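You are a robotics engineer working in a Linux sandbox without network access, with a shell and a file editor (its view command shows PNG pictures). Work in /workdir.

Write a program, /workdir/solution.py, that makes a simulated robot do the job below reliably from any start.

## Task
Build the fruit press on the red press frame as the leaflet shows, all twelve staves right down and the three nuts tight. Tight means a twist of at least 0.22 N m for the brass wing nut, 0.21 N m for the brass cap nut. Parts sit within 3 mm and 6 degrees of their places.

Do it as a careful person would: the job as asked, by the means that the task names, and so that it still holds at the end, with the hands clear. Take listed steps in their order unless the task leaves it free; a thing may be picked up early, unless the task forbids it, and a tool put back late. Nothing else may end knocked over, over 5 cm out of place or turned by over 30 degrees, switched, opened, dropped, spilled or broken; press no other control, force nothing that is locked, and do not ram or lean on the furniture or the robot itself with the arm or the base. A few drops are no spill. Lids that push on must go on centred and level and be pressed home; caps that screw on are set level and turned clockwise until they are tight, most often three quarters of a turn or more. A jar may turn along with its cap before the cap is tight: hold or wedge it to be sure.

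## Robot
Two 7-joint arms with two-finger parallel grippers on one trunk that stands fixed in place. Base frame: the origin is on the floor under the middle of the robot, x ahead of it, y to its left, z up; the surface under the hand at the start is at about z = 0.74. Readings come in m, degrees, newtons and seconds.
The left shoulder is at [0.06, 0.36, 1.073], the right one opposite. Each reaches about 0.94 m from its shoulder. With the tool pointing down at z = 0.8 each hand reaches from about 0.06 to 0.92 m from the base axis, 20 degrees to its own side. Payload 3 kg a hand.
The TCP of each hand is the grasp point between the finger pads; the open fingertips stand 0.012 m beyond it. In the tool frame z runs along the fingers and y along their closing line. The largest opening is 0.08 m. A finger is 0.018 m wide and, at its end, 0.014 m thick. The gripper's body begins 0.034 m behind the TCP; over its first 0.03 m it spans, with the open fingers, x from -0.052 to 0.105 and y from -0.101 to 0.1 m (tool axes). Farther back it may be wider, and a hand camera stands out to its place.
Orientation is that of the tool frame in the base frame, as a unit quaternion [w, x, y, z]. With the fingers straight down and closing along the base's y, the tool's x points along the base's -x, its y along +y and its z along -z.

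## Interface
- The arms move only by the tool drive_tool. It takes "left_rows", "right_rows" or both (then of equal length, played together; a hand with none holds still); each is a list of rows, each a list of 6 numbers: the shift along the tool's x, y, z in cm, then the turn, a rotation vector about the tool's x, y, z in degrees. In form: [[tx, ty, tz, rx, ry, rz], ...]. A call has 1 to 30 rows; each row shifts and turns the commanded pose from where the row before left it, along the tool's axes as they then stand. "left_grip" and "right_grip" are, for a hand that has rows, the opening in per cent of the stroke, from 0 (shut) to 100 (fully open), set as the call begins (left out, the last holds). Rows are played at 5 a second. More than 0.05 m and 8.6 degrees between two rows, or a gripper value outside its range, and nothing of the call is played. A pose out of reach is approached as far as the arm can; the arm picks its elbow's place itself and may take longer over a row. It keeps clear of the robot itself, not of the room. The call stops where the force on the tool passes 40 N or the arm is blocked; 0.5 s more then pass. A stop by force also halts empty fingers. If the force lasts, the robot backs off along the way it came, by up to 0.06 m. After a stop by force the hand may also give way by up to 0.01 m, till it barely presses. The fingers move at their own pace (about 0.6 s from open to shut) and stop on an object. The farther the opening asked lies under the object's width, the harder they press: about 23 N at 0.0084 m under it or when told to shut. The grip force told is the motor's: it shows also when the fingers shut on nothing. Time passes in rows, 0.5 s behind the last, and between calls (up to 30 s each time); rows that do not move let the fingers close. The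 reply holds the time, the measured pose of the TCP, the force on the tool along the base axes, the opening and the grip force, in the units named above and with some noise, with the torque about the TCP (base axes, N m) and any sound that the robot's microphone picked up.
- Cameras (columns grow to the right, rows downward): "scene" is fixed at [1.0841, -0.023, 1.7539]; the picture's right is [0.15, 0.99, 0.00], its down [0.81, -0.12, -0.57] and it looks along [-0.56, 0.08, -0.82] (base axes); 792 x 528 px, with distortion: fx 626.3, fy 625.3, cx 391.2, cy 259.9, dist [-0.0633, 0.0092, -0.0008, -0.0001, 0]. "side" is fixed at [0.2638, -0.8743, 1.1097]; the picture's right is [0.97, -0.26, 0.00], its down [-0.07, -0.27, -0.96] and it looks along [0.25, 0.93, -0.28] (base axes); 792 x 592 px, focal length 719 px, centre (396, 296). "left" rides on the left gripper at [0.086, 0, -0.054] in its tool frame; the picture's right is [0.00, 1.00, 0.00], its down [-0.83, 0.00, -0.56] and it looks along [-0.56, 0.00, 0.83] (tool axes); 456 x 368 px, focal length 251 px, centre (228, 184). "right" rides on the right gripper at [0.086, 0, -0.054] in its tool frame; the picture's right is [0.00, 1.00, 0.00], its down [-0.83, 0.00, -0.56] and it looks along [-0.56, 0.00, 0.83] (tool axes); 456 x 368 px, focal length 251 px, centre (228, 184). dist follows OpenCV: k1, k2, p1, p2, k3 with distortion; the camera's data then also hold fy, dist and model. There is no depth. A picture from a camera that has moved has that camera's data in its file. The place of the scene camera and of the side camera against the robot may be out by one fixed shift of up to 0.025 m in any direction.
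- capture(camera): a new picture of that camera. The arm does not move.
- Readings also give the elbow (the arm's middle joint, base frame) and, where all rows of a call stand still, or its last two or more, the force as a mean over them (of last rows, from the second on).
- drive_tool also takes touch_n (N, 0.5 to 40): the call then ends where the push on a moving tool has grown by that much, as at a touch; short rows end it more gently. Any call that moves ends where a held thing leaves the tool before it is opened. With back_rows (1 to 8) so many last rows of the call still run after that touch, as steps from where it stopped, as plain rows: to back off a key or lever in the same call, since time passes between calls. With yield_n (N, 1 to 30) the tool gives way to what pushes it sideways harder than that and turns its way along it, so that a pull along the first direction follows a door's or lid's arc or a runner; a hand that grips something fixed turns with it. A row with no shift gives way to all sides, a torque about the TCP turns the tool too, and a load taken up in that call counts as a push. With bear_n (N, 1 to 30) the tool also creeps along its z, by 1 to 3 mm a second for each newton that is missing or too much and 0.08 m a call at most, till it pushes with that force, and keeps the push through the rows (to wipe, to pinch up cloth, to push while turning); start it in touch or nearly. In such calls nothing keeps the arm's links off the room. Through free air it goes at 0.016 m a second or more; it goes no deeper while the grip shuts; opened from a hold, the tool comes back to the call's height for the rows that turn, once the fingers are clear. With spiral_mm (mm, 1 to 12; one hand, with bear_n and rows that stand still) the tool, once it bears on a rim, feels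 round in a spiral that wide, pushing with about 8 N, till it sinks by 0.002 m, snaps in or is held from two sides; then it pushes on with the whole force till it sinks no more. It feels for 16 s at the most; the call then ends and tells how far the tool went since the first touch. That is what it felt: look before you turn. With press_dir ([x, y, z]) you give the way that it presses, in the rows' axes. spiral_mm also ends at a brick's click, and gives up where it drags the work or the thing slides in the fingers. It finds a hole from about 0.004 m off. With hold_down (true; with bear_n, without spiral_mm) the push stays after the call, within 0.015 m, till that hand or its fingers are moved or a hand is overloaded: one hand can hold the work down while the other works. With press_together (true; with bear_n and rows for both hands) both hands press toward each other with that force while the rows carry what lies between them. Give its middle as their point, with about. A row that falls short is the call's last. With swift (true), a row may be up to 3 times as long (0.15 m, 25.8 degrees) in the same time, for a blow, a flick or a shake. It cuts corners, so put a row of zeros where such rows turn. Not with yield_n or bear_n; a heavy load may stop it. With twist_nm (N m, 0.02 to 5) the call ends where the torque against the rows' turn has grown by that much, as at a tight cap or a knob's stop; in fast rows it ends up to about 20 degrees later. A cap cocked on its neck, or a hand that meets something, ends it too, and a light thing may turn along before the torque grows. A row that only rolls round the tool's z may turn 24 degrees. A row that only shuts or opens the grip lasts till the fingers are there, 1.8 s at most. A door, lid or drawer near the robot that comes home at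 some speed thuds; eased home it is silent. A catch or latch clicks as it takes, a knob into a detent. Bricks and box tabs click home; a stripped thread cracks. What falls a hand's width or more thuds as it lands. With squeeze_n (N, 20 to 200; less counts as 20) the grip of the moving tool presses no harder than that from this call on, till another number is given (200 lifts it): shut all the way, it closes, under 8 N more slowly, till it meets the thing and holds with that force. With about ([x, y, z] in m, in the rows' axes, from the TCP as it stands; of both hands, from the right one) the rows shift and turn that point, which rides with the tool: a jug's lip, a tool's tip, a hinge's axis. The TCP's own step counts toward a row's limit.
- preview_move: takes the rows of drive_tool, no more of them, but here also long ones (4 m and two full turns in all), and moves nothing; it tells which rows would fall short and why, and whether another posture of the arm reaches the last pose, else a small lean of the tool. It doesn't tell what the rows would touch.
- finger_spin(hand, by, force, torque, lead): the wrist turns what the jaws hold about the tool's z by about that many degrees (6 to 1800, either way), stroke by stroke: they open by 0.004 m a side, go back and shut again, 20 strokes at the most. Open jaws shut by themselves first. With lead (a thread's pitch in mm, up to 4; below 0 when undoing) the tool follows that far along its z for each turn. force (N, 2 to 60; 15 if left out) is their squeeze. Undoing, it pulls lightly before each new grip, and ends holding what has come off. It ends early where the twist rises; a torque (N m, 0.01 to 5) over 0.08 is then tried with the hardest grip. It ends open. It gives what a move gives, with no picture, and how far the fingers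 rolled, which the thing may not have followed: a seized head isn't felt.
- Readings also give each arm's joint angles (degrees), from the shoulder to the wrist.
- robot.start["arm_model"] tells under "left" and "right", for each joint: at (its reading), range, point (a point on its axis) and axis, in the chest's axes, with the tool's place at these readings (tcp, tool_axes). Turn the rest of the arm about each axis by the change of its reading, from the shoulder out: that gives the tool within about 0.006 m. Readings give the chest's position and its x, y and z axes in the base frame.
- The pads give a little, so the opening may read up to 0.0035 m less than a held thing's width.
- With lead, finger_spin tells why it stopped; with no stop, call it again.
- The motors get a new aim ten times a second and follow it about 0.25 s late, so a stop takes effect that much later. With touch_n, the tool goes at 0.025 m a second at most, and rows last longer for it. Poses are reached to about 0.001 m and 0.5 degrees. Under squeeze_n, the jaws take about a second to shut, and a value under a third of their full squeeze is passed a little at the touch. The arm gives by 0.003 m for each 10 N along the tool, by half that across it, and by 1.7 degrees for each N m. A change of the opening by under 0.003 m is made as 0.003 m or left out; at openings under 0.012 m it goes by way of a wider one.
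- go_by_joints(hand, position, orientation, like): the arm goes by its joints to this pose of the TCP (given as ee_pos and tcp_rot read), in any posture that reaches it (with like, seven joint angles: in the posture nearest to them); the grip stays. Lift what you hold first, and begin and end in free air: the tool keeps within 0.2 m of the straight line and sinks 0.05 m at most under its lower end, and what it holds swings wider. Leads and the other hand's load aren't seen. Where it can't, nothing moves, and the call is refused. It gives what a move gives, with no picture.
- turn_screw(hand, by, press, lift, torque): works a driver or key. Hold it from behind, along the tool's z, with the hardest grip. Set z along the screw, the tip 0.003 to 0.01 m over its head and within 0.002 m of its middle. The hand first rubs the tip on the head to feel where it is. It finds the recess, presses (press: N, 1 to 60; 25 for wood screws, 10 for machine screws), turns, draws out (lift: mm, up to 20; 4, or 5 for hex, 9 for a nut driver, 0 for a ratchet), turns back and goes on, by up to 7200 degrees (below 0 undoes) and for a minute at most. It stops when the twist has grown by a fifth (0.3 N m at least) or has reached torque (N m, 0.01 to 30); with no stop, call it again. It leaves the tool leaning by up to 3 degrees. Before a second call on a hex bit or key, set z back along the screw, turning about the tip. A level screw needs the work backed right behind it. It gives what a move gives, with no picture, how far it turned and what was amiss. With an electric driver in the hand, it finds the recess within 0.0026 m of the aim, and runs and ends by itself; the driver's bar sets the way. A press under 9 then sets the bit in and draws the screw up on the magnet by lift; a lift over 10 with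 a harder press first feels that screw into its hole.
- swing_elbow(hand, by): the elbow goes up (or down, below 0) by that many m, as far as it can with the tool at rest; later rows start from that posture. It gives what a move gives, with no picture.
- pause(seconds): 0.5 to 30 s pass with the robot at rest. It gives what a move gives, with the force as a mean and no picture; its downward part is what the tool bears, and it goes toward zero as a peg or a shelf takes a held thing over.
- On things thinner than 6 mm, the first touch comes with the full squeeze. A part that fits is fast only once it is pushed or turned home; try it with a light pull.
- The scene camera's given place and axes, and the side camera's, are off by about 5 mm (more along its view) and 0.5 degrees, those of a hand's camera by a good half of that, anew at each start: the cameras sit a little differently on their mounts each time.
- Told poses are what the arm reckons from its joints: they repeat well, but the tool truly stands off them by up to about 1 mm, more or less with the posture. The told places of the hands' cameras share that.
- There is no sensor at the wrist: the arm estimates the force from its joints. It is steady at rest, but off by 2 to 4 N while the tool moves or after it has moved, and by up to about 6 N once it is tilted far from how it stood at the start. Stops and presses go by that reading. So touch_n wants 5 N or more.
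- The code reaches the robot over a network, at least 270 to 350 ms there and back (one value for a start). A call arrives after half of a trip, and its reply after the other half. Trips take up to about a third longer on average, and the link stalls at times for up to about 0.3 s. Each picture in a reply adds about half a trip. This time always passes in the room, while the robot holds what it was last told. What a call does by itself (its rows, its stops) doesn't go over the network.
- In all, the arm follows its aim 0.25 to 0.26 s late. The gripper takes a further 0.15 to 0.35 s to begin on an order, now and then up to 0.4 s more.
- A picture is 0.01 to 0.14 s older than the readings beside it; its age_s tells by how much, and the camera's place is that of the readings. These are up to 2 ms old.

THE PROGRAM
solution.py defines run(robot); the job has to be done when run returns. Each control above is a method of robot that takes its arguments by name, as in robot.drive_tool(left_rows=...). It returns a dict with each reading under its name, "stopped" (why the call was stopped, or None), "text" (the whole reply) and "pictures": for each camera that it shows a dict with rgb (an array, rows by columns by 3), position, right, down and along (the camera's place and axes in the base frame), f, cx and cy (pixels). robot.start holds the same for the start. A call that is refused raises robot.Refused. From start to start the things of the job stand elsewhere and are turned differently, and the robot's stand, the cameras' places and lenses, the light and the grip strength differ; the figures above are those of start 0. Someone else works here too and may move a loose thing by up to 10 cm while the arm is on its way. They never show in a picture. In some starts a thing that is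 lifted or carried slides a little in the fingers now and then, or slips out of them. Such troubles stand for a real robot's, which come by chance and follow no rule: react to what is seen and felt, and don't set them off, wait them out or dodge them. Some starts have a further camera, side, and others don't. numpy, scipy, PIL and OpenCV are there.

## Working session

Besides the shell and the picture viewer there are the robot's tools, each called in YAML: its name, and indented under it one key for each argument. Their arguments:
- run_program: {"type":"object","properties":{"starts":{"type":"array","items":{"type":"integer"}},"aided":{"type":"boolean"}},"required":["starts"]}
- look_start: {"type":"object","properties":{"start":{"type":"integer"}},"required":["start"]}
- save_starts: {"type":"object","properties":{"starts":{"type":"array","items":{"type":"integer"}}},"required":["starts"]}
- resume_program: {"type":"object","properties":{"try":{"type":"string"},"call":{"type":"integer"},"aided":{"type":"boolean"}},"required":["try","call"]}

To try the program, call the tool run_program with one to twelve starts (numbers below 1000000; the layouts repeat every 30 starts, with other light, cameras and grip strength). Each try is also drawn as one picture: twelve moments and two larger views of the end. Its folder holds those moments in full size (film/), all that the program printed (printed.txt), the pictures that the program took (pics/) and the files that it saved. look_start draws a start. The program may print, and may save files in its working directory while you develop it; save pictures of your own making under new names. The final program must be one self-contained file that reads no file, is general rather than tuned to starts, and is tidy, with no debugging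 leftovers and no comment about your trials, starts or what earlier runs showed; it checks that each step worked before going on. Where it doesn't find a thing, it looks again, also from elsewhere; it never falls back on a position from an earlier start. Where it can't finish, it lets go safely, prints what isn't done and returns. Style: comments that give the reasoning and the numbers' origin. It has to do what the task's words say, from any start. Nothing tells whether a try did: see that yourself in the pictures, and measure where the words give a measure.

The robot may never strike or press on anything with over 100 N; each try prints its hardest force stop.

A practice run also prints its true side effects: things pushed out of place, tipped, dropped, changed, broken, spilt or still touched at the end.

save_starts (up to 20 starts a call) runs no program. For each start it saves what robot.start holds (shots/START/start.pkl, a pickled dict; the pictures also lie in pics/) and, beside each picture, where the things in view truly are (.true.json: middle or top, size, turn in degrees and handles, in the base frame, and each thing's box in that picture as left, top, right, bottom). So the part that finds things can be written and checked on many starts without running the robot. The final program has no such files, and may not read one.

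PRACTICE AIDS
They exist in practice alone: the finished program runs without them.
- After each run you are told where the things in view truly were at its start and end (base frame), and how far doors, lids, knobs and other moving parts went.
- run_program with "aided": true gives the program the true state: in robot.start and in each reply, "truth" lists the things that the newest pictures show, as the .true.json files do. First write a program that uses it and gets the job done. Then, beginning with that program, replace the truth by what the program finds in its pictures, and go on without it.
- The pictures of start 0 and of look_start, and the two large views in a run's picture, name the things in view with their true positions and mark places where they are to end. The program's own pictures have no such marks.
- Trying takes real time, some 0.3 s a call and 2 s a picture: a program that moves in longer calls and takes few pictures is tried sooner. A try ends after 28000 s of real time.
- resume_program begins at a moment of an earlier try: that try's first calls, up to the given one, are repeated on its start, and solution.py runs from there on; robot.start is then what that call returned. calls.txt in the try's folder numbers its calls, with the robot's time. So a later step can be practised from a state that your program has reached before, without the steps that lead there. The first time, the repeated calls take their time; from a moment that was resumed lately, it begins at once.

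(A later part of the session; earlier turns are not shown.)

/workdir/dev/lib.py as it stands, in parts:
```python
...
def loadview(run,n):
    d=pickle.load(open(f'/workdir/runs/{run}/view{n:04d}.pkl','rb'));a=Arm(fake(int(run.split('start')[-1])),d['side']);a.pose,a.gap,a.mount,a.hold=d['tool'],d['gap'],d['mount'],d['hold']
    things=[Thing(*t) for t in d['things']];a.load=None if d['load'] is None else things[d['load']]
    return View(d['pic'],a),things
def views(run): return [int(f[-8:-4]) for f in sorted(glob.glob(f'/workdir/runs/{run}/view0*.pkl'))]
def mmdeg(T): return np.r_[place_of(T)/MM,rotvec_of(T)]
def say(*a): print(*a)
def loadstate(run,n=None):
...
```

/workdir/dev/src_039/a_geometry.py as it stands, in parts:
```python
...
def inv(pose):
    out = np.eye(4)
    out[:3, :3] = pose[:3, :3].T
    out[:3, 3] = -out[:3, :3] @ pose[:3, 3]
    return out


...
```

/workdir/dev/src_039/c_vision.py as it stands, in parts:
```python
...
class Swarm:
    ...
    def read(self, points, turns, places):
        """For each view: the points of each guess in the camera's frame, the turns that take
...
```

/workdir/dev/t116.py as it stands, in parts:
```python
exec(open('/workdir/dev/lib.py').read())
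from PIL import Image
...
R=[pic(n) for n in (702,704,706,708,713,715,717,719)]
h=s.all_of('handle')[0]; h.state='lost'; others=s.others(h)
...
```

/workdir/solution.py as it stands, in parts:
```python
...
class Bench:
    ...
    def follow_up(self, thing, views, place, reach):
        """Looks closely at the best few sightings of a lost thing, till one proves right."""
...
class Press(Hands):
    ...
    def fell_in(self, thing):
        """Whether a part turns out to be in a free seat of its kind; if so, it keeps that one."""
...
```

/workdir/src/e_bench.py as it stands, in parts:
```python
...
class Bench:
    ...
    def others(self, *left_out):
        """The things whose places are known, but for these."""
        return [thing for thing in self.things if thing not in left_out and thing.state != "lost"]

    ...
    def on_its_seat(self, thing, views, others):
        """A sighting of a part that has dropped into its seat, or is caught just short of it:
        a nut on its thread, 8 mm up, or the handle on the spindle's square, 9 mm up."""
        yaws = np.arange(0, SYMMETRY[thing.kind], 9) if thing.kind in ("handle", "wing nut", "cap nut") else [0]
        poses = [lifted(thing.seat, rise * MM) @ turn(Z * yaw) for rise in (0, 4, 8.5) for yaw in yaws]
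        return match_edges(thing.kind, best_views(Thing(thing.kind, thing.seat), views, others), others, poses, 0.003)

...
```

```bash
cd /workdir && cat > dev/tseat.py <<'EOF'
exec(open('/workdir/dev/lib.py').read())
import re
ev=[]
for f in sorted(glob.glob('/workdir/runs/03[2347]_start*/say.txt')):
    L=open(f).read().split('\n'); run=f.split('/')[-2]
    for k,l in enumerate(L):
        m=re.match(r'\[(\d+) \d+s\] TROUBLE the (.*) slipped',l)
        if m:
            g=[x for x in L[k:] if '] guess '+m[2] in x]; c=[x for x in L[k:] if '] close ' in x]
            if g: ev.append((run,int(m[1]),m[2],int(g[0][1:].split()[0]),g[0].split(m[2])[1],c[0].split('close')[1] if c else ''))
for run,n,kind,n2,g,c in ev[int(sys.argv[1])::2]:
    try:
        s=loadstate(run,n); V=[loadview(run,k)[0] for k in views(run) if n<k<=n2]
        t=[t for t in s.things if t.state=='lost' and t.kind==kind][0]
        r=s.on_its_seat(t,V,s.others(t))
        print(run[4:],n,kind,f'seat {r.edges:.2f}/{r.colour:.2f} {int(r.convincing)} z{mmdeg(inv(t.seat)@r.pose)[2]:.0f} | guess',g,flush=True)
    except Exception as e: print(run,n,kind,'ERR',repr(e)[:80])
EOF
(OMP_NUM_THREADS=1 timeout 400 python3 dev/tseat.py 0 > /tmp/s0.txt &  OMP_NUM_THREADS=1 timeout 400 python3 dev/tseat.py 1 > /tmp/s1.txt; wait); cat /tmp/s0.txt /tmp/s1.txt | sort -k3,3 | cut -c1-130
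```

```text
start86 38 cage seat 0.11/0.01 0 z9 | guess  [153.3 424.6 44.9] tilt 0 0.70/0.73
start96 47 cage seat 0.13/0.02 0 z10 | guess  [174.3 388.8 43.9] tilt 0 0.73/0.73
start98 34 cage seat 0.10/0.01 0 z0 | guess  [ 50. 410.2 43.2] tilt 0 0.72/0.69
032_start74 1071 cap nut ERR ValueError('min() iterable argument is empty')
start60 870 cap nut seat 0.38/0.00 0 z4 | guess  [ 109.5 -525.7 11.5] tilt 0 0.81/0.62
start74 982 cap nut seat 0.41/0.00 0 z8 | guess  [-201.7 -300.3 14.3] tilt 179 0.75/0.76
start84 651 cap nut seat 0.39/0.00 0 z9 | guess  [-169.1 -407.2 10.1] tilt 92 0.50/0.63
start86 802 cap nut seat 0.27/0.00 0 z9 | guess  [ 146.8 -641.8 10.1] tilt 85 0.66/0.54
start34 345 collar seat 0.33/0.00 0 z4 | guess  [345.1 228.8 7.6] tilt 141 0.47/0.58
start66 461 collar seat 0.31/0.00 0 z-0 | guess  [ 76.1 -128.4 4.2] tilt 166 0.77/0.80
start71 350 collar seat 0.31/0.00 0 z-0 | guess  [ 307.6 -276.7 11.3] tilt 138 0.46/0.57
start78 314 collar seat 0.35/0.00 0 z0 | guess  [ 39.7 255.9 3.7] tilt 0 0.83/0.72
start81 295 collar seat 0.32/0.01 0 z-0 | guess  [342.1 446.8 4.7] tilt 177 0.77/0.58
start94 541 collar seat 0.32/0.00 0 z-0 | guess  [ -22. -300.7 4.2] tilt 0 0.78/0.71
start94 583 collar seat 0.33/0.00 0 z-0 | guess  [ -31.8 -319.4 3.9] tilt 0 0.79/0.67
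start94 643 collar seat 0.30/0.00 0 z0 | guess  [351.3 227.6 2.8] tilt 136 0.40/0.60
start98 337 collar seat 0.30/0.00 0 z0 | guess  [-191.6 459.9 4.3] tilt 0 0.84/0.65
start61 559 handle seat 0.21/0.02 0 z4 | guess  [-93. 462.3 6.2] tilt 0 0.63/0.50
start89 717 handle seat 0.25/0.06 0 z-1 | guess  [-98.2 -48.9 25.9] tilt 89 0.37/0.40
start91 591 handle seat 0.28/0.02 0 z4 | guess  [-90.6 460.3 5.2] tilt 0 0.68/0.50
start34 166 stave seat 0.33/0.00 0 z8 | guess  [-101.4 -214.8 63.1] tilt 8 0.82/0.66
start34 261 stave seat 0.36/0.00 0 z-1 | guess  [ 37. -216.2 62.6] tilt 8 0.76/0.55
start51 143 stave seat 0.48/0.00 0 z4 | guess  [-139.4 -214.4 63.9] tilt 0 0.74/0.89
start51 241 stave seat 0.32/0.00 0 z0 | guess  [ -3.1 -213.4 63.6] tilt 179 0.74/0.59
start55 112 stave seat 0.37/0.00 0 z8 | guess  [ 45.1 214.3 63.3] tilt 180 0.76/0.57
start60 101 stave seat 0.29/0.00 0 z-1 | guess  [ 5.8 216.5 63.3] tilt 172 0.76/0.69
start60 273 stave seat 0.35/0.00 0 z-0 | guess  [ 44.9 215.9 64. ] tilt 1 0.80/0.62
start66 111 stave seat 0.30/0.00 0 z9 | guess  [ 46.9 108.7 59.9] tilt 180 0.72/0.89
start66 154 stave seat 0.35/0.10 0 z0 | guess  [145.6 64.5 4.9] tilt 90 0.66/0.90
start66 280 stave seat 0.40/0.00 0 z-0 | guess  [-146.4 -214.9 64.1] tilt 8 0.62/0.89
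start69 141 stave seat 0.25/0.00 0 z-0 | guess  [-36.9 259. 22.1] tilt 106 0.64/0.82
start69 67 stave seat 0.24/0.01 0 z9 | guess  [-75.6 130.9 60.4] tilt 180 0.76/0.92
start70 197 stave seat 0.31/0.00 0 z0 | guess  [ -70.9 -226.8 44.6] tilt 101 0.64/0.45
start71 152 stave seat 0.48/0.00 0 z-1 | guess  [-139. -214.1 63.9] tilt 179 0.72/0.88
start71 224 stave seat 0.36/0.01 0 z1 | guess  [ -47.5 -214.3 63.9] tilt 1 0.73/0.53
start76 134 stave seat 0.32/0.00 0 z8 | guess  [ 43. 215.3 65. ] tilt 0 0.80/0.63
start76 246 stave seat 0.32/0.00 0 z-0 | guess  [ -48.2 -215.3 64.5] tilt 0 0.67/0.40
start76 313 stave seat 0.29/0.00 0 z-0 | guess  [ -2.3 -215.2 64.9] tilt 180 0.78/0.57
start80 52 stave seat 0.45/0.00 0 z4 | guess  [-140. 213.7 64.8] tilt 0 0.65/0.88
start83 199 stave seat 0.29/0.00 0 z-1 | guess  [ -47.3 -215.8 63.8] tilt 179 0.67/0.61
start84 214 stave seat 0.24/0.00 0 z-1 | guess  [ 44.1 -214.3 63.7] tilt 0 0.66/0.61
start86 255 stave seat 0.34/0.00 0 z4 | guess  [ -86.6 -214.4 64.5] tilt 172 0.69/0.48
start86 98 stave seat 0.45/0.00 0 z4 | guess  [-140. 213.7 64. ] tilt 1 0.66/0.88
start88 204 stave seat 0.37/0.00 0 z0 | guess  [ -93.8 -213.9 64.5] tilt 0 0.78/0.56
start88 49 stave seat 0.52/0.00 0 z-0 | guess  [-139.1 215.5 63.3] tilt 0 0.76/0.90
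start89 141 stave seat 0.49/0.00 0 z-0 | guess  [-140.7 -214.9 64.6] tilt 1 0.69/0.88
start89 266 stave seat 0.35/0.00 0 z0 | guess  [ 89.5 -214.7 63.1] tilt 2 0.65/0.83
start91 197 stave seat 0.30/0.00 0 z-0 | guess  [ -2.4 -213.8 64.5] tilt 0 0.74/0.33
start94 150 stave seat 0.37/0.00 0 z-0 | guess  [-140.2 -216.2 66.1] tilt 1 0.65/0.90
start94 197 stave seat 0.37/0.00 0 z0 | guess  [-140.4 -214.8 64.5] tilt 0 0.68/0.84
start94 245 stave seat 0.39/0.00 0 z-0 | guess  [ -54.5 -115.2 23.7] tilt 79 0.58/0.72
start94 396 stave seat 0.34/0.00 0 z-0 | guess  [ 1.3 -189. 35.8] tilt 101 0.56/0.75
start97 243 stave seat 0.27/0.00 0 z-0 | guess  [ 89.4 215. 63.4] tilt 1 0.73/0.87
start97 84 stave seat 0.28/0.01 0 z0 | guess  [ 18.7 200.2 29.7] tilt 90 0.73/0.81
033_start65 1200 wing nut ERR ValueError('min() iterable argument is empty')
033_start65 1422 wing nut ERR ValueError('min() iterable argument is empty')
033_start65 1621 wing nut ERR ValueError('min() iterable argument is empty')
033_start65 1826 wing nut ERR ValueError('min() iterable argument is empty')
033_start65 2039 wing nut ERR ValueError('min() iterable argument is empty')
033_start65 2419 wing nut ERR ValueError('min() iterable argument is empty')
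033_start65 2615 wing nut ERR ValueError('min() iterable argument is empty')
033_start65 2823 wing nut ERR ValueError('min() iterable argument is empty')
033_start65 3004 wing nut ERR ValueError('min() iterable argument is empty')
033_start65 3221 wing nut ERR ValueError('min() iterable argument is empty')
033_start65 3303 wing nut ERR ValueError('min() iterable argument is empty')
033_start65 3509 wing nut ERR ValueError('min() iterable argument is empty')
033_start65 3603 wing nut ERR ValueError('min() iterable argument is empty')
start60 518 wing nut seat 0.34/0.00 0 z-1 | guess  [ -32.7 -280.4 6.9] tilt 119 0.70/0.72
start65 334 wing nut seat 0.75/0.59 1 z7 | guess  [-146. 217.9 16.3] tilt 100 0.46/0.29
start65 556 wing nut seat 0.68/0.60 1 z7 | guess  [-146.3 -221.6 14.5] tilt 89 0.69/0.01
start65 959 wing nut seat 0.72/0.56 1 z7 | guess  [ -88.6 -212.9 16.7] tilt 86 0.72/0.25
start70 397 wing nut seat 0.26/0.00 0 z-0 | guess  [ -88.4 -369.3 8.1] tilt 90 0.70/0.70
start72 348 wing nut seat 0.33/0.00 0 z0 | guess  [ 52.1 394.7 8.9] tilt 90 0.57/0.60
start78 560 wing nut seat 0.30/0.00 0 z0 | guess  [-106.7 317.3 11.2] tilt 0 0.73/0.61
start80 513 wing nut seat 0.32/0.00 0 z-1 | guess  [-64.2 65.6 8.5] tilt 94 0.71/0.75
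start81 474 wing nut seat 0.32/0.00 0 z0 | guess  [ 20.5 307.9 8.1] tilt 90 0.74/0.78
start81 534 wing nut seat 0.31/0.00 0 z0 | guess  [ 20.8 285.7 11.1] tilt 0 0.83/0.63
start82 450 wing nut seat 0.32/0.00 0 z-0 | guess  [ -27.9 -149.7 8.3] tilt 90 0.65/0.79
start89 405 wing nut seat 0.37/0.00 0 z-0 | guess  [ -50.6 -390.5 12.6] tilt 88 0.73/0.71
```

```bash
cd /workdir && grep -n "TROUBLE\|guess\|close\|started\|pick wing\|grasp" runs/033_start65/say.txt | sed -n '28,62p' | cut -c1-150
```

```text
161:[377 916s] close 4 [ -89.8 -208.6 13.5] tilt 103 0.64/0.20
162:[377 916s] guess wing nut [ -52.2 -210.7 15.1] tilt 100 0.53/0.26
163:[382 932s] close 3 [ -52.3 -210.4 13.9] tilt 100 0.68/0.18
164:[388 946s] guess wing nut [151.3 28.1 113. ] tilt 53 0.57/0.49
165:[400 978s] close 5 [215.3 45.4 263.5] tilt 122 0.39/0.00
166:[400 978s] guess wing nut [200.2 143.2 26.7] tilt 121 0.70/0.21
167:[414 1018s] close 5 [259.6 117.7 186.8] tilt 69 0.57/0.04
168:[414 1018s] guess wing nut [ 41.7 -215.9 21.8] tilt 65 0.57/0.33
169:[425 1050s] close 5 [ 46.4 -220.6 14.5] tilt 79 0.61/0.25
170:[434 1070s] guess wing nut [ 89.1 212.9 17.6] tilt 87 0.46/0.35
171:[445 1099s] close 5 [ 88.7 228.6 7.8] tilt 79 0.58/0.00
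172:[445 1099s] guess wing nut [ 40.9 215.5 20. ] tilt 80 0.58/0.30
173:[456 1129s] close 5 [ 83.8 208.3 17.4] tilt 86 0.57/0.16
174:[456 1129s] guess wing nut [ -2.5 213.5 15.5] tilt 83 0.56/0.31
175:[466 1156s] close 5 [ 52.9 199.5 14.9] tilt 100 0.76/0.00
176:[470 1167s] guess wing nut [-55.7 199.1 12.9] tilt 103 0.84/0.00
177:[478 1182s] guess wing nut [ 0.4 216.9 15.7] tilt 90 0.50/0.36
178:[489 1207s] close 5 [-42.7 200.4 11.8] tilt 89 0.82/0.00
179:[489 1207s] guess wing nut [-94.3 211.9 12.7] tilt 93 0.44/0.20
180:[495 1222s] guess wing nut [ 97.8 201.4 10.5] tilt 87 0.66/0.00
181:[505 1243s] guess wing nut [175.7 19.8 128.1] tilt 40 0.42/0.52
182:[515 1274s] close 5 [152.2 60.1 194.8] tilt 131 0.28/0.02
183:[515 1274s] guess wing nut [129.6 75.4 16.2] tilt 97 0.64/0.27
184:[525 1306s] close 5 [ 45.5 62.7 227.2] tilt 93 0.57/0.00
185:[525 1306s] guess wing nut [ 38. -210.3 17.1] tilt 78 0.62/0.35
186:[538 1340s] close 5 [ 88.1 -210.5 15.2] tilt 153 0.54/0.23
187:[542 1351s] guess wing nut [ 0. -124.1 225.5] tilt 1 0.76/0.85
188:[550 1370s] close 5 [ -0.1 -125.6 226.4] tilt 0 0.73/0.54
189:[550 1370s] pick wing nut right 0.08/1.21 rough False slant False lean 0 yaw -4 -> 60 tilt 0 -> 0  
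191:[555 1387s] grasp [-0.3 -0.4 0.3] gap 0.0162 of 0.0170 [ 0.6 -0.2 1.4] 28.8
192:[556 1388s] TROUBLE the wing nut slipped out of the right hand
196:[582 1436s] guess wing nut [-146.3 -221.6 14.5] tilt 89 0.69/0.01
197:[589 1454s] guess wing nut [161. 40. 104.4] tilt 59 0.59/0.46
198:[602 1488s] close 5 [141.1 114.4 258.7] tilt 72 0.40/0.01
199:[602 1488s] guess wing nut [ 82.3 -221.8 18.7] tilt 72 0.49/0.40
```

```bash
cd /workdir && cat >> dev/t116.py <<'EOF'
print('--- whole search on the review pictures')
s.look_closely=lambda thing: R[1:4]
print(s.follow_up(h,R,middle,0.8), h.state, s.fell_in(h), h.state, len(s.things))
EOF
(OMP_NUM_THREADS=1 python3 dev/t116.py | tail -5) & (cat dev/final.sh; sh dev/final.sh; OMP_NUM_THREADS=1 timeout 300 python3 dev/dry.py 3 | tail -5); wait; diff dev/solution_039.py solution.py; python3 -m pyflakes solution.py 2>&1 | head
```

```text
cd /workdir; cat src/[a-z]_*.py | grep -v '#DEV$' > solution.py; python3 -m py_compile solution.py && grep -nE "say\(|save\(|mmdeg|DEV" solution.py; wc -l solution.py
2547 solution.py
free [-1.    -0.058 -0.549  0.198  0.182  0.467] 0.74378780387775 0.62220347 0.6829957 True True
--- whole search on the review pictures
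guess handle [ -0.628  -1.041 270.023] tilt 0 0.77/0.67
close 4 [ -0.637  -1.056 270.03 ] tilt 0 0.77/0.67
True loose True built in 26
3 cpu 46 sim 716 picks 23 stave|1.06/1.23|20 wing|1.22/1.43|0|R
1590,1592c1590,1592
<     def guess(self, kind, views, others, place, reach):
<         """The best sighting of a part within reach of a place. One that rests on the
<         table in a usual way is preferred, as the fit then had less freedom."""
---
>     def guess(self, thing, views, others, place, reach):
>         """The best sighting of a lost part within reach of a place. One that rests in a usual
>         way, on the table or on its seat, is preferred, as the fit then had less freedom."""
1594,1596c1594,1605
<         anyhow = locate(kind, views, [*others, Thing("surround", self.frame.pose)], place, reach)
<         return max([anyhow, *find(kind, views, others, place, reach, 2)],
<                    key=lambda seen: seen.rating - 0.03 * (seen is anyhow))
---
>         anyhow = locate(thing.kind, views, [*others, Thing("surround", self.frame.pose)], place, reach)
>         usual = find(thing.kind, views, others, place, reach, 2)
>         if thing.seat is not None and norm((place_of(thing.seat) - place)[:2]) < reach:
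>             usual.append(self.on_its_seat(thing, views, others))
>         return max([anyhow, *usual], key=lambda seen: seen.rating - 0.03 * (seen is anyhow))
> 
>     def on_its_seat(self, thing, views, others):
>         """A sighting of a part that has dropped into its seat, or is caught just short of it:
>         a nut on its thread, 8 mm up, or the handle on the spindle's square, 9 mm up."""
>         yaws = np.arange(0, SYMMETRY[thing.kind], 9) if thing.kind in ("handle", "wing nut", "cap nut") else [0]
>         poses = [lifted(thing.seat, rise * MM) @ turn(Z * yaw) for rise in (0, 4, 8.5) for yaw in yaws]
>         return match_edges(thing.kind, best_views(Thing(thing.kind, thing.seat), views, others), others, poses, 0.003)
1623c1632
<             rough = self.guess(thing.kind, views, others + wrong, place, reach)
---
>             rough = self.guess(thing, views, others + wrong, place, reach)
1626c1635
<             self.adopt(thing, rough)
---
>             self.things.append(rough)       # the hands keep off it meanwhile
1628c1637
<                 close = self.look_closely(thing) + best_views(thing, views, others)[:1]
---
>                 close = self.look_closely(rough) + best_views(rough, views, others)[:1]
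1630,1631c1639,1640
<                 thing.state = "lost"
<             seen = max(self.guess(thing.kind, close, others, rough.middle, 0.04 + thing.radius),
---
>                 self.things.remove(rough)
>             seen = max(self.guess(thing, close, others, rough.middle, 0.04 + thing.radius),
python3.13: No module named pyflakes
```

```bash
cd /workdir && cp solution.py dev/solution_040.py && rm -rf dev/src_040 && cp -r src dev/src_040
```

```text
(no output)
```

run_program:
  starts: [114,115,117,118,119,120,121,122,123,124]

```text
start 114: the program ran to its end; ended at 1574 s after 735 calls; force stops 0; side effects: none; picture: runs/040_start114/film.png
truly, at the start (base frame, m): black hoop cage middle [0.641, 0.404, 0.784], turned -20.0 degrees; beech stave middle [0.36, 0.215, 0.804], turned -90.0 degrees; beech stave middle [0.406, 0.215, 0.804], turned -90.0 degrees; beech stave middle [0.452, 0.215, 0.804], turned -90.0 degrees; beech stave middle [0.498, 0.215, 0.804], turned -90.0 degrees; beech stave middle [0.544, 0.215, 0.804], turned -90.0 degrees; beech stave middle [0.59, 0.215, 0.804], turned -90.0 degrees; beech stave middle [0.36, -0.215, 0.804], turned -90.0 degrees; beech stave middle [0.406, -0.215, 0.804], turned -90.0 degrees; beech stave middle [0.452, -0.215, 0.804], turned -90.0 degrees; beech stave middle [0.498, -0.215, 0.804], turned -90.0 degrees; beech stave middle [0.544, -0.215, 0.804], turned -90.0 degrees; beech stave middle [0.59, -0.215, 0.804], turned -90.0 degrees; press head middle [0.47, -0.331, 0.812], turned 1.0 degrees; steel collar middle [0.335, -0.036, 0.744], turned -4.0 degrees; steel collar middle [0.277, 0.05, 0.744], turned 168.0 degrees
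truly, at the end (base frame, m): black hoop cage middle [0.5, 0.0, 0.829], turned -90.0 degrees; beech stave middle [0.436, 0.017, 0.845], turned -105.0 degrees; beech stave middle [0.453, 0.047, 0.845], turned -135.0 degrees; beech stave middle [0.483, 0.064, 0.845], turned -165.0 degrees; beech stave middle [0.517, 0.064, 0.845], turned -15.0 degrees; beech stave middle [0.547, 0.047, 0.845], turned 135.0 degrees; beech stave middle [0.564, 0.017, 0.845], turned -75.0 degrees; beech stave middle [0.436, -0.017, 0.845], turned -75.0 degrees; beech stave middle [0.453, -0.046, 0.845], turned -45.0 degrees; beech stave middle [0.483, -0.063, 0.845], turned -15.0 degrees; beech stave middle [0.517, -0.064, 0.845], turned -165.0 degrees; beech stave middle [0.547, -0.047, 0.845], turned 45.0 degrees; beech stave middle [0.564, -0.017, 0.845], turned -105.0 degrees; press head middle [0.499, 0.0, 0.954], turned -90.0 degrees; steel collar middle [0.5, -0.126, 0.944], turned 69.0 degrees; steel collar middle [0.501, 0.125, 0.944], turned 158.0 degrees
The wing nut took 0.57 N m and turned 2236 degrees.
The wing nut took 0.61 N m and turned 2218 degrees.
The cap nut took 0.26 N m and turned 2434 degrees.
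The press is built.

start 115: the program ran to its end; ended at 1802 s after 869 calls; force stops 0; side effects: none; picture: runs/040_start115/film.png
truly, at the start (base frame, m): black hoop cage middle [0.666, 0.435, 0.784], turned -176.0 degrees; beech stave middle [0.46, 0.215, 0.804], turned -90.0 degrees; beech stave middle [0.506, 0.215, 0.804], turned -90.0 degrees; beech stave middle [0.552, 0.215, 0.804], turned -90.0 degrees; beech stave middle [0.598, 0.215, 0.804], turned -90.0 degrees; beech stave middle [0.644, 0.215, 0.804], turned -90.0 degrees; beech stave middle [0.69, 0.215, 0.804], turned -90.0 degrees; beech stave middle [0.46, -0.215, 0.804], turned -90.0 degrees; beech stave middle [0.506, -0.215, 0.804], turned -90.0 degrees; beech stave middle [0.552, -0.215, 0.804], turned -90.0 degrees; beech stave middle [0.598, -0.215, 0.804], turned -90.0 degrees; beech stave middle [0.644, -0.215, 0.804], turned -90.0 degrees; beech stave middle [0.69, -0.215, 0.804], turned -90.0 degrees; press head middle [0.577, -0.321, 0.812], turned -2.0 degrees; steel collar middle [0.364, -0.13, 0.744], turned 29.0 degrees; steel collar middle [0.702, 0.117, 0.744], turned 40.0 degrees
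truly, at the end (base frame, m): black hoop cage middle [0.6, 0.0, 0.829], turned 90.0 degrees; beech stave middle [0.536, 0.017, 0.845], turned -105.0 degrees; beech stave middle [0.553, 0.047, 0.845], turned 45.0 degrees; beech stave middle [0.583, 0.064, 0.845], turned 15.0 degrees; beech stave middle [0.617, 0.063, 0.845], turned -15.0 degrees; beech stave middle [0.647, 0.046, 0.845], turned 135.0 degrees; beech stave middle [0.664, 0.017, 0.845], turned -75.0 degrees; beech stave middle [0.536, -0.017, 0.845], turned -75.0 degrees; beech stave middle [0.553, -0.046, 0.845], turned 135.0 degrees; beech stave middle [0.582, -0.063, 0.845], turned 165.0 degrees; beech stave middle [0.616, -0.064, 0.845], turned -165.0 degrees; beech stave middle [0.646, -0.046, 0.845], turned 45.0 degrees; beech stave middle [0.664, -0.017, 0.845], turned -105.0 degrees; press head middle [0.6, 0.0, 0.954], turned -90.0 degrees; steel collar middle [0.6, -0.125, 0.944], turned 44.0 degrees; steel collar middle [0.601, 0.125, 0.944], turned -93.0 degrees
The wing nut took 0.64 N m and turned 2242 degrees.
The wing nut took 0.53 N m and turned 2219 degrees.
The cap nut took 0.17 N m and turned 3082 degrees.
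The press is built.

start 117: the program ran to its end; ended at 2456 s after 1074 calls; force stops 0; side effects: none; picture: runs/040_start117/film.png
truly, at the start (base frame, m): black hoop cage middle [0.63, 0.289, 0.784], turned -130.0 degrees; beech stave middle [0.36, 0.115, 0.804], turned -90.0 degrees; beech stave middle [0.406, 0.115, 0.804], turned -90.0 degrees; beech stave middle [0.452, 0.115, 0.804], turned -90.0 degrees; beech stave middle [0.498, 0.115, 0.804], turned -90.0 degrees; beech stave middle [0.544, 0.115, 0.804], turned -90.0 degrees; beech stave middle [0.59, 0.115, 0.804], turned -90.0 degrees; beech stave middle [0.36, -0.315, 0.804], turned -90.0 degrees; beech stave middle [0.406, -0.315, 0.804], turned -90.0 degrees; beech stave middle [0.452, -0.315, 0.804], turned -90.0 degrees; beech stave middle [0.498, -0.315, 0.804], turned -90.0 degrees; beech stave middle [0.544, -0.315, 0.804], turned -90.0 degrees; beech stave middle [0.59, -0.315, 0.804], turned -90.0 degrees; press head middle [0.407, -0.424, 0.812], turned 0.0 degrees; steel collar middle [0.374, -0.067, 0.744], turned 94.0 degrees; steel collar middle [0.375, -0.004, 0.744], turned -15.0 degrees
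truly, at the end (base frame, m): black hoop cage middle [0.5, -0.1, 0.829], turned 90.0 degrees; beech stave middle [0.436, -0.083, 0.845], turned -105.0 degrees; beech stave middle [0.453, -0.054, 0.845], turned 45.0 degrees; beech stave middle [0.483, -0.036, 0.845], turned -165.0 degrees; beech stave middle [0.517, -0.036, 0.845], turned -15.0 degrees; beech stave middle [0.547, -0.053, 0.845], turned 135.0 degrees; beech stave middle [0.564, -0.084, 0.845], turned -75.0 degrees; beech stave middle [0.436, -0.117, 0.845], turned -75.0 degrees; beech stave middle [0.454, -0.147, 0.845], turned -45.0 degrees; beech stave middle [0.483, -0.164, 0.845], turned 165.0 degrees; beech stave middle [0.517, -0.164, 0.845], turned -165.0 degrees; beech stave middle [0.546, -0.147, 0.845], turned -135.0 degrees; beech stave middle [0.563, -0.117, 0.845], turned -105.0 degrees; press head middle [0.5, -0.1, 0.954], turned 90.0 degrees; steel collar middle [0.501, -0.225, 0.944], turned -112.0 degrees; steel collar middle [0.5, 0.026, 0.944], turned -65.0 degrees
Trouble: the stave slipped out of the left hand.
Trouble: the head slipped out of the right hand.
The wing nut took 0.71 N m and turned 2219 degrees.
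Trouble: the wing nut slipped out of the left hand.
Trouble: the wing nut slipped out of the left hand.
The wing nut took 0.49 N m and turned 2219 degrees.
Trouble: the handle slipped out of the right hand.
The cap nut took 0.34 N m and turned 2273 degrees.
The press is built.

start 118: the program ran to its end; ended at 1586 s after 704 calls; force stops 0; side effects: none; picture: runs/040_start118/film.png
truly, at the start (base frame, m): black hoop cage middle [0.682, 0.535, 0.784], turned -3.0 degrees; beech stave middle [0.46, 0.265, 0.804], turned -90.0 degrees; beech stave middle [0.506, 0.265, 0.804], turned -90.0 degrees; beech stave middle [0.552, 0.265, 0.804], turned -90.0 degrees; beech stave middle [0.598, 0.265, 0.804], turned -90.0 degrees; beech stave middle [0.644, 0.265, 0.804], turned -90.0 degrees; beech stave middle [0.69, 0.265, 0.804], turned -90.0 degrees; beech stave middle [0.46, -0.165, 0.804], turned -90.0 degrees; beech stave middle [0.506, -0.165, 0.804], turned -90.0 degrees; beech stave middle [0.552, -0.165, 0.804], turned -90.0 degrees; beech stave middle [0.598, -0.165, 0.804], turned -90.0 degrees; beech stave middle [0.644, -0.165, 0.804], turned -90.0 degrees; beech stave middle [0.69, -0.165, 0.804], turned -90.0 degrees; press head middle [0.605, -0.277, 0.812], turned -3.0 degrees; steel collar middle [0.478, 0.138, 0.744], turned 47.0 degrees; steel collar middle [0.508, 0.198, 0.744], turned 149.0 degrees
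truly, at the end (base frame, m): black hoop cage middle [0.6, 0.05, 0.829], turned -90.0 degrees; beech stave middle [0.536, 0.067, 0.845], turned -105.0 degrees; beech stave middle [0.553, 0.097, 0.845], turned 45.0 degrees; beech stave middle [0.583, 0.114, 0.845], turned 15.0 degrees; beech stave middle [0.617, 0.114, 0.845], turned -15.0 degrees; beech stave middle [0.647, 0.096, 0.845], turned 135.0 degrees; beech stave middle [0.664, 0.067, 0.845], turned -75.0 degrees; beech stave middle [0.537, 0.033, 0.845], turned -75.0 degrees; beech stave middle [0.553, 0.003, 0.845], turned 135.0 degrees; beech stave middle [0.583, -0.014, 0.845], turned -15.0 degrees; beech stave middle [0.617, -0.014, 0.845], turned -165.0 degrees; beech stave middle [0.646, 0.003, 0.845], turned 45.0 degrees; beech stave middle [0.664, 0.033, 0.845], turned -105.0 degrees; press head middle [0.6, 0.05, 0.954], turned -90.0 degrees; steel collar middle [0.599, -0.075, 0.944], turned -21.0 degrees; steel collar middle [0.6, 0.175, 0.944], turned 89.0 degrees
The wing nut took 0.82 N m and turned 2230 degrees.
The wing nut took 0.48 N m and turned 2219 degrees.
The cap nut took 0.52 N m and turned 2189 degrees.
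The press is built.

start 119: the program ran to its end; ended at 6927 s after 2676 calls; force stops 0; side effects: winepress nut on the floor; picture: runs/040_start119/film.png
truly, at the start (base frame, m): black hoop cage middle [0.621, 0.338, 0.784], turned 114.0 degrees; beech stave middle [0.46, 0.165, 0.804], turned -90.0 degrees; beech stave middle [0.506, 0.165, 0.804], turned -90.0 degrees; beech stave middle [0.552, 0.165, 0.804], turned -90.0 degrees; beech stave middle [0.598, 0.165, 0.804], turned -90.0 degrees; beech stave middle [0.644, 0.165, 0.804], turned -90.0 degrees; beech stave middle [0.69, 0.165, 0.804], turned -90.0 degrees; beech stave middle [0.46, -0.265, 0.804], turned -90.0 degrees; beech stave middle [0.506, -0.265, 0.804], turned -90.0 degrees; beech stave middle [0.552, -0.265, 0.804], turned -90.0 degrees; beech stave middle [0.598, -0.265, 0.804], turned -90.0 degrees; beech stave middle [0.644, -0.265, 0.804], turned -90.0 degrees; beech stave middle [0.69, -0.265, 0.804], turned -90.0 degrees; press head middle [0.551, -0.376, 0.812], turned -6.0 degrees; steel collar middle [0.392, -0.25, 0.744], turned 51.0 degrees; steel collar middle [0.717, -0.137, 0.744], turned -88.0 degrees
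truly, at the end (base frame, m): black hoop cage middle [0.6, -0.05, 0.829], turned 90.0 degrees; beech stave middle [0.536, -0.033, 0.845], turned -105.0 degrees; beech stave middle [0.553, -0.003, 0.845], turned 45.0 degrees; beech stave middle [0.582, 0.014, 0.845], turned -165.0 degrees; beech stave middle [0.617, 0.014, 0.845], turned 165.0 degrees; beech stave middle [0.646, -0.004, 0.845], turned 135.0 degrees; beech stave middle [0.663, -0.033, 0.845], turned -75.0 degrees; beech stave middle [0.536, -0.067, 0.845], turned -75.0 degrees; beech stave middle [0.553, -0.097, 0.845], turned 135.0 degrees; beech stave middle [0.583, -0.114, 0.845], turned 165.0 degrees; beech stave middle [0.616, -0.114, 0.845], turned -165.0 degrees; beech stave middle [0.646, -0.097, 0.845], turned -135.0 degrees; beech stave middle [0.664, -0.068, 0.845], turned -105.0 degrees; press head middle [0.599, -0.05, 0.954], turned -90.0 degrees; steel collar middle [0.6, -0.176, 0.944], turned 54.0 degrees; steel collar middle [0.6, 0.075, 0.944], turned -135.0 degrees
Trouble: the stave slipped out of the left hand.
Trouble: the stave slipped out of the left hand.
Trouble: the stave slipped out of the left hand.
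Trouble: the collar slipped out of the right hand.
Trouble: the wing nut slipped out of the right hand.
Trouble: the wing nut was not found.
Trouble: the wing nut was not found.
The wing nut took 0.56 N m and turned 2224 degrees.
Trouble: the wing nut was not found.
Trouble: the wing nut was not found.
Not done: handle, cap nut, wing nut

start 120: the program ran to its end; ended at 1037 s after 419 calls; force stops 0; side effects: none; picture: runs/040_start120/film.png
truly, at the start (base frame, m): black hoop cage middle [0.641, 0.451, 0.784], turned 46.0 degrees; beech stave middle [0.41, 0.215, 0.804], turned -90.0 degrees; beech stave middle [0.456, 0.215, 0.804], turned -90.0 degrees; beech stave middle [0.502, 0.215, 0.804], turned -90.0 degrees; beech stave middle [0.548, 0.215, 0.804], turned -90.0 degrees; beech stave middle [0.594, 0.215, 0.804], turned -90.0 degrees; beech stave middle [0.64, 0.215, 0.804], turned -90.0 degrees; beech stave middle [0.41, -0.215, 0.804], turned -90.0 degrees; beech stave middle [0.456, -0.215, 0.804], turned -90.0 degrees; beech stave middle [0.502, -0.215, 0.804], turned -90.0 degrees; beech stave middle [0.548, -0.215, 0.804], turned -90.0 degrees; beech stave middle [0.594, -0.215, 0.804], turned -90.0 degrees; beech stave middle [0.64, -0.215, 0.804], turned -90.0 degrees; press head middle [0.459, -0.33, 0.812], turned -2.0 degrees; steel collar middle [0.402, 0.109, 0.744], turned -15.0 degrees; steel collar middle [0.697, -0.048, 0.744], turned 172.0 degrees
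truly, at the end (base frame, m): black hoop cage middle [0.549, 0.0, 0.829], turned -90.0 degrees; beech stave middle [0.486, 0.017, 0.845], turned -105.0 degrees; beech stave middle [0.503, 0.046, 0.845], turned -135.0 degrees; beech stave middle [0.532, 0.063, 0.845], turned -165.0 degrees; beech stave middle [0.567, 0.064, 0.845], turned -15.0 degrees; beech stave middle [0.596, 0.047, 0.845], turned 135.0 degrees; beech stave middle [0.614, 0.017, 0.845], turned -75.0 degrees; beech stave middle [0.486, -0.017, 0.845], turned -75.0 degrees; beech stave middle [0.503, -0.047, 0.845], turned -45.0 degrees; beech stave middle [0.532, -0.064, 0.845], turned -15.0 degrees; beech stave middle [0.567, -0.064, 0.845], turned -165.0 degrees; beech stave middle [0.596, -0.046, 0.845], turned 45.0 degrees; beech stave middle [0.613, -0.018, 0.845], turned -105.0 degrees; press head middle [0.55, 0.0, 0.954], turned -90.0 degrees; steel collar middle [0.551, 0.125, 0.944], turned -22.0 degrees; steel collar middle [0.764, -0.022, 0.744], turned 173.0 degrees
Trouble: the collar could not be gripped.
Trouble: no hand can take the collar to its seat.
Trouble: no hand can take the collar to its seat.
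Trouble: no hand can take the collar to its seat.
Trouble: no hand can take the collar to its seat.
Not done: handle, cap nut, wing nut, wing nut, collar

start 121: the program ran to its end; ended at 1787 s after 856 calls; force stops 0; side effects: none; picture: runs/040_start121/film.png
truly, at the start (base frame, m): black hoop cage middle [0.769, 0.252, 0.784], turned -31.0 degrees; beech stave middle [0.51, 0.065, 0.804], turned -90.0 degrees; beech stave middle [0.556, 0.065, 0.804], turned -90.0 degrees; beech stave middle [0.602, 0.065, 0.804], turned -90.0 degrees; beech stave middle [0.648, 0.065, 0.804], turned -90.0 degrees; beech stave middle [0.694, 0.065, 0.804], turned -90.0 degrees; beech stave middle [0.74, 0.065, 0.804], turned -90.0 degrees; beech stave middle [0.51, -0.365, 0.804], turned -90.0 degrees; beech stave middle [0.556, -0.365, 0.804], turned -90.0 degrees; beech stave middle [0.602, -0.365, 0.804], turned -90.0 degrees; beech stave middle [0.648, -0.365, 0.804], turned -90.0 degrees; beech stave middle [0.694, -0.365, 0.804], turned -90.0 degrees; beech stave middle [0.74, -0.365, 0.804], turned -90.0 degrees; press head middle [0.653, -0.466, 0.812], turned 0.0 degrees; steel collar middle [0.518, -0.263, 0.744], turned 160.0 degrees; steel collar middle [0.441, -0.369, 0.744], turned -84.0 degrees
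truly, at the end (base frame, m): black hoop cage middle [0.65, -0.151, 0.829], turned -90.0 degrees; beech stave middle [0.586, -0.133, 0.845], turned -105.0 degrees; beech stave middle [0.667, -0.086, 0.845], turned -15.0 degrees; beech stave middle [0.697, -0.104, 0.845], turned -45.0 degrees; beech stave middle [0.714, -0.134, 0.845], turned -76.0 degrees; beech stave middle [0.603, -0.104, 0.845], turned 45.0 degrees; beech stave middle [0.633, -0.087, 0.845], turned -165.0 degrees; beech stave middle [0.586, -0.167, 0.845], turned -75.0 degrees; beech stave middle [0.603, -0.197, 0.845], turned 135.0 degrees; beech stave middle [0.632, -0.215, 0.845], turned 165.0 degrees; beech stave middle [0.666, -0.214, 0.845], turned -165.0 degrees; beech stave middle [0.696, -0.197, 0.845], turned -135.0 degrees; beech stave middle [0.714, -0.168, 0.845], turned -105.0 degrees; press head middle [0.649, -0.15, 0.954], turned -90.0 degrees; steel collar middle [0.65, -0.026, 0.944], turned -169.0 degrees; steel collar middle [0.65, -0.276, 0.944], turned -43.0 degrees
Trouble: the stave is not in its place.
The wing nut took 0.52 N m and turned 2242 degrees.
The wing nut took 0.57 N m and turned 2237 degrees.
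The cap nut took 0.18 N m and turned 2925 degrees.
The press is built.

start 122: the program ran to its end; ended at 1810 s after 886 calls; force stops 0; side effects: none; picture: runs/040_start122/film.png
truly, at the start (base frame, m): black hoop cage middle [0.586, 0.357, 0.784], turned -11.0 degrees; beech stave middle [0.36, 0.165, 0.804], turned -90.0 degrees; beech stave middle [0.406, 0.165, 0.804], turned -90.0 degrees; beech stave middle [0.452, 0.165, 0.804], turned -90.0 degrees; beech stave middle [0.498, 0.165, 0.804], turned -90.0 degrees; beech stave middle [0.544, 0.165, 0.804], turned -90.0 degrees; beech stave middle [0.59, 0.165, 0.804], turned -90.0 degrees; beech stave middle [0.36, -0.265, 0.804], turned -90.0 degrees; beech stave middle [0.406, -0.265, 0.804], turned -90.0 degrees; beech stave middle [0.452, -0.265, 0.804], turned -90.0 degrees; beech stave middle [0.498, -0.265, 0.804], turned -90.0 degrees; beech stave middle [0.544, -0.265, 0.804], turned -90.0 degrees; beech stave middle [0.59, -0.265, 0.804], turned -90.0 degrees; press head middle [0.607, -0.501, 0.812], turned -86.0 degrees; steel collar middle [0.572, 0.109, 0.744], turned -179.0 degrees; steel collar middle [0.439, -0.185, 0.744], turned -82.0 degrees
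truly, at the end (base frame, m): black hoop cage middle [0.501, -0.05, 0.829], turned -90.0 degrees; beech stave middle [0.436, -0.033, 0.845], turned -105.0 degrees; beech stave middle [0.453, -0.003, 0.845], turned -135.0 degrees; beech stave middle [0.483, 0.014, 0.845], turned -165.0 degrees; beech stave middle [0.517, 0.014, 0.845], turned -15.0 degrees; beech stave middle [0.547, -0.003, 0.845], turned 135.0 degrees; beech stave middle [0.564, -0.032, 0.845], turned -75.0 degrees; beech stave middle [0.436, -0.067, 0.845], turned -75.0 degrees; beech stave middle [0.453, -0.097, 0.845], turned -45.0 degrees; beech stave middle [0.483, -0.113, 0.845], turned -15.0 degrees; beech stave middle [0.517, -0.113, 0.845], turned -165.0 degrees; beech stave middle [0.547, -0.097, 0.845], turned 45.0 degrees; beech stave middle [0.564, -0.067, 0.845], turned -105.0 degrees; press head middle [0.499, -0.05, 0.954], turned -90.0 degrees; steel collar middle [0.5, 0.075, 0.944], turned -157.0 degrees; steel collar middle [0.5, -0.176, 0.944], turned -36.0 degrees
The wing nut took 0.67 N m and turned 2230 degrees.
The wing nut took 0.69 N m and turned 2243 degrees.
The cap nut took 0.17 N m and turned 3094 degrees.
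The press is built.

start 123: the program ran to its end; ended at 1586 s after 721 calls; force stops 0; side effects: none; picture: runs/040_start123/film.png
truly, at the start (base frame, m): black hoop cage middle [0.811, 0.248, 0.784], turned 170.0 degrees; beech stave middle [0.46, 0.115, 0.804], turned -90.0 degrees; beech stave middle [0.506, 0.115, 0.804], turned -90.0 degrees; beech stave middle [0.552, 0.115, 0.804], turned -90.0 degrees; beech stave middle [0.598, 0.115, 0.804], turned -90.0 degrees; beech stave middle [0.644, 0.115, 0.804], turned -90.0 degrees; beech stave middle [0.69, 0.115, 0.804], turned -90.0 degrees; beech stave middle [0.46, -0.315, 0.804], turned -90.0 degrees; beech stave middle [0.506, -0.315, 0.804], turned -90.0 degrees; beech stave middle [0.552, -0.315, 0.804], turned -90.0 degrees; beech stave middle [0.598, -0.315, 0.804], turned -90.0 degrees; beech stave middle [0.644, -0.315, 0.804], turned -90.0 degrees; beech stave middle [0.69, -0.315, 0.804], turned -90.0 degrees; press head middle [0.754, -0.421, 0.812], turned -177.0 degrees; steel collar middle [0.531, 0.192, 0.744], turned -119.0 degrees; steel collar middle [0.409, -0.04, 0.744], turned -121.0 degrees
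truly, at the end (base frame, m): black hoop cage middle [0.6, -0.1, 0.829], turned -90.0 degrees; beech stave middle [0.536, -0.083, 0.845], turned -105.0 degrees; beech stave middle [0.553, -0.054, 0.845], turned 45.0 degrees; beech stave middle [0.583, -0.036, 0.845], turned -165.0 degrees; beech stave middle [0.664, -0.083, 0.845], turned -75.0 degrees; beech stave middle [0.617, -0.036, 0.845], turned -15.0 degrees; beech stave middle [0.647, -0.054, 0.845], turned 135.0 degrees; beech stave middle [0.536, -0.117, 0.845], turned -75.0 degrees; beech stave middle [0.553, -0.147, 0.845], turned 135.0 degrees; beech stave middle [0.583, -0.163, 0.845], turned 165.0 degrees; beech stave middle [0.617, -0.164, 0.845], turned -165.0 degrees; beech stave middle [0.646, -0.146, 0.845], turned -135.0 degrees; beech stave middle [0.663, -0.117, 0.845], turned -105.0 degrees; press head middle [0.599, -0.1, 0.954], turned 90.0 degrees; steel collar middle [0.601, 0.025, 0.944], turned -149.0 degrees; steel collar middle [0.6, -0.226, 0.944], turned -46.0 degrees
The wing nut took 0.59 N m and turned 2224 degrees.
The wing nut took 0.69 N m and turned 2236 degrees.
The cap nut took 0.29 N m and turned 2344 degrees.
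The press is built.

start 124: the program ran to its end; ended at 7350 s after 2843 calls; force stops 0; side effects: winepress nut on the floor; picture: runs/040_start124/film.png
truly, at the start (base frame, m): black hoop cage middle [0.595, 0.357, 0.784], turned 88.0 degrees; beech stave middle [0.36, 0.165, 0.804], turned -90.0 degrees; beech stave middle [0.406, 0.165, 0.804], turned -90.0 degrees; beech stave middle [0.452, 0.165, 0.804], turned -90.0 degrees; beech stave middle [0.498, 0.165, 0.804], turned -90.0 degrees; beech stave middle [0.544, 0.165, 0.804], turned -90.0 degrees; beech stave middle [0.59, 0.165, 0.804], turned -90.0 degrees; beech stave middle [0.36, -0.265, 0.804], turned -90.0 degrees; beech stave middle [0.406, -0.265, 0.804], turned -90.0 degrees; beech stave middle [0.452, -0.265, 0.804], turned -90.0 degrees; beech stave middle [0.498, -0.265, 0.804], turned -90.0 degrees; beech stave middle [0.544, -0.265, 0.804], turned -90.0 degrees; beech stave middle [0.59, -0.265, 0.804], turned -90.0 degrees; press head middle [0.485, -0.385, 0.812], turned 0.0 degrees; steel collar middle [0.592, -0.13, 0.744], turned -71.0 degrees; steel collar middle [0.428, 0.077, 0.744], turned 44.0 degrees
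truly, at the end (base frame, m): black hoop cage middle [0.5, -0.05, 0.829], turned 90.0 degrees; beech stave middle [0.437, -0.033, 0.845], turned -105.0 degrees; beech stave middle [0.454, -0.004, 0.845], turned -135.0 degrees; beech stave middle [0.483, 0.013, 0.845], turned -165.0 degrees; beech stave middle [0.518, 0.014, 0.845], turned -15.0 degrees; beech stave middle [0.547, -0.003, 0.845], turned 135.0 degrees; beech stave middle [0.564, -0.033, 0.845], turned -75.0 degrees; beech stave middle [0.437, -0.067, 0.845], turned -75.0 degrees; beech stave middle [0.454, -0.097, 0.845], turned -45.0 degrees; beech stave middle [0.483, -0.113, 0.845], turned -15.0 degrees; beech stave middle [0.517, -0.114, 0.845], turned -165.0 degrees; beech stave middle [0.546, -0.097, 0.845], turned 45.0 degrees; beech stave middle [0.564, -0.068, 0.845], turned -105.0 degrees; press head middle [0.5, -0.05, 0.954], turned -90.0 degrees; steel collar middle [0.499, -0.176, 0.944], turned 111.0 degrees; steel collar middle [0.5, 0.075, 0.944], turned -67.0 degrees
Trouble: the collar slipped out of the right hand.
Trouble: the wing nut slipped out of the left hand.
Trouble: the wing nut slipped out of the left hand.
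Trouble: the wing nut was not found.
Trouble: the wing nut was not found.
The wing nut took 0.70 N m and turned 2224 degrees.
Trouble: the wing nut was not found.
Trouble: the wing nut was not found.
Not done: handle, cap nut, wing nut
```

```bash
cd /workdir; ls runs/040_start120/pics | grep png | tail -48 | tr '\n' ' '; cat runs/040_start120/calls.txt | tail -130 | awk '{printf "%s:%s ", $1, substr($4,1,3)}'
```

```text
294_right.png 298_right.png 311_left.png 314_left.png 316_left.png 319_left.png 324_right.png 327_right.png 329_right.png 331_right.png 334_right.png 339_right.png 343_right.png 351_left.png 354_left.png 356_left.png 358_left.png 362_right.png 366_right.png 368_right.png 370_right.png 378_left.png 382_left.png 384_left.png 386_left.png 391_right.png 394_right.png 396_right.png 398_right.png 404_left.png 410_left.png 415_left.png 420_left.png 423_left.png 425_left.png 427_left.png 432_right.png 435_right.png 437_right.png 439_right.png 446_left.png 450_left.png 452_left.png 454_left.png 459_right.png 462_right.png 464_right.png 466_right.png 290:dri 291:cap 292:dri 293:go_ 294:dri 295:cap 296:dri 297:dri 298:go_ 299:cap 300:dri 301:dri 302:dri 303:go_ 304:dri 305:dri 306:cap 307:dri 308:go_ 309:cap 310:dri 311:cap 312:dri 313:cap 314:dri 315:go_ 316:dri 317:cap 318:dri 319:go_ 320:cap 321:dri 322:cap 323:dri 324:cap 325:dri 326:dri 327:dri 328:swi 329:go_ 330:dri 331:cap 332:dri 333:go_ 334:dri 335:cap 336:dri 337:cap 338:dri 339:cap 340:dri 341:swi 342:go_ 343:dri 344:cap 345:dri 346:go_ 347:cap 348:dri 349:cap 350:dri 351:cap 352:dri 353:go_ 354:dri 355:dri 356:cap 357:dri 358:dri 359:dri 360:dri 361:dri 362:cap 363:dri 364:dri 365:dri 366:dri 367:cap 368:dri 369:dri 370:dri 371:cap 372:dri 373:go_ 374:cap 375:dri 376:cap 377:dri 378:cap 379:dri 380:swi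 381:go_ 382:dri 383:cap 384:dri 385:go_ 386:cap 387:dri 388:cap 389:dri 390:cap 391:dri 392:dri 393:dri 394:go_ 395:dri 396:cap 397:dri 398:go_ 399:dri 400:cap 401:dri 402:cap 403:dri 404:cap 405:dri 406:swi 407:go_ 408:dri 409:cap 410:dri 411:go_ 412:cap 413:dri 414:cap 415:dri 416:cap 417:dri 418:swi 419:go_ 
```

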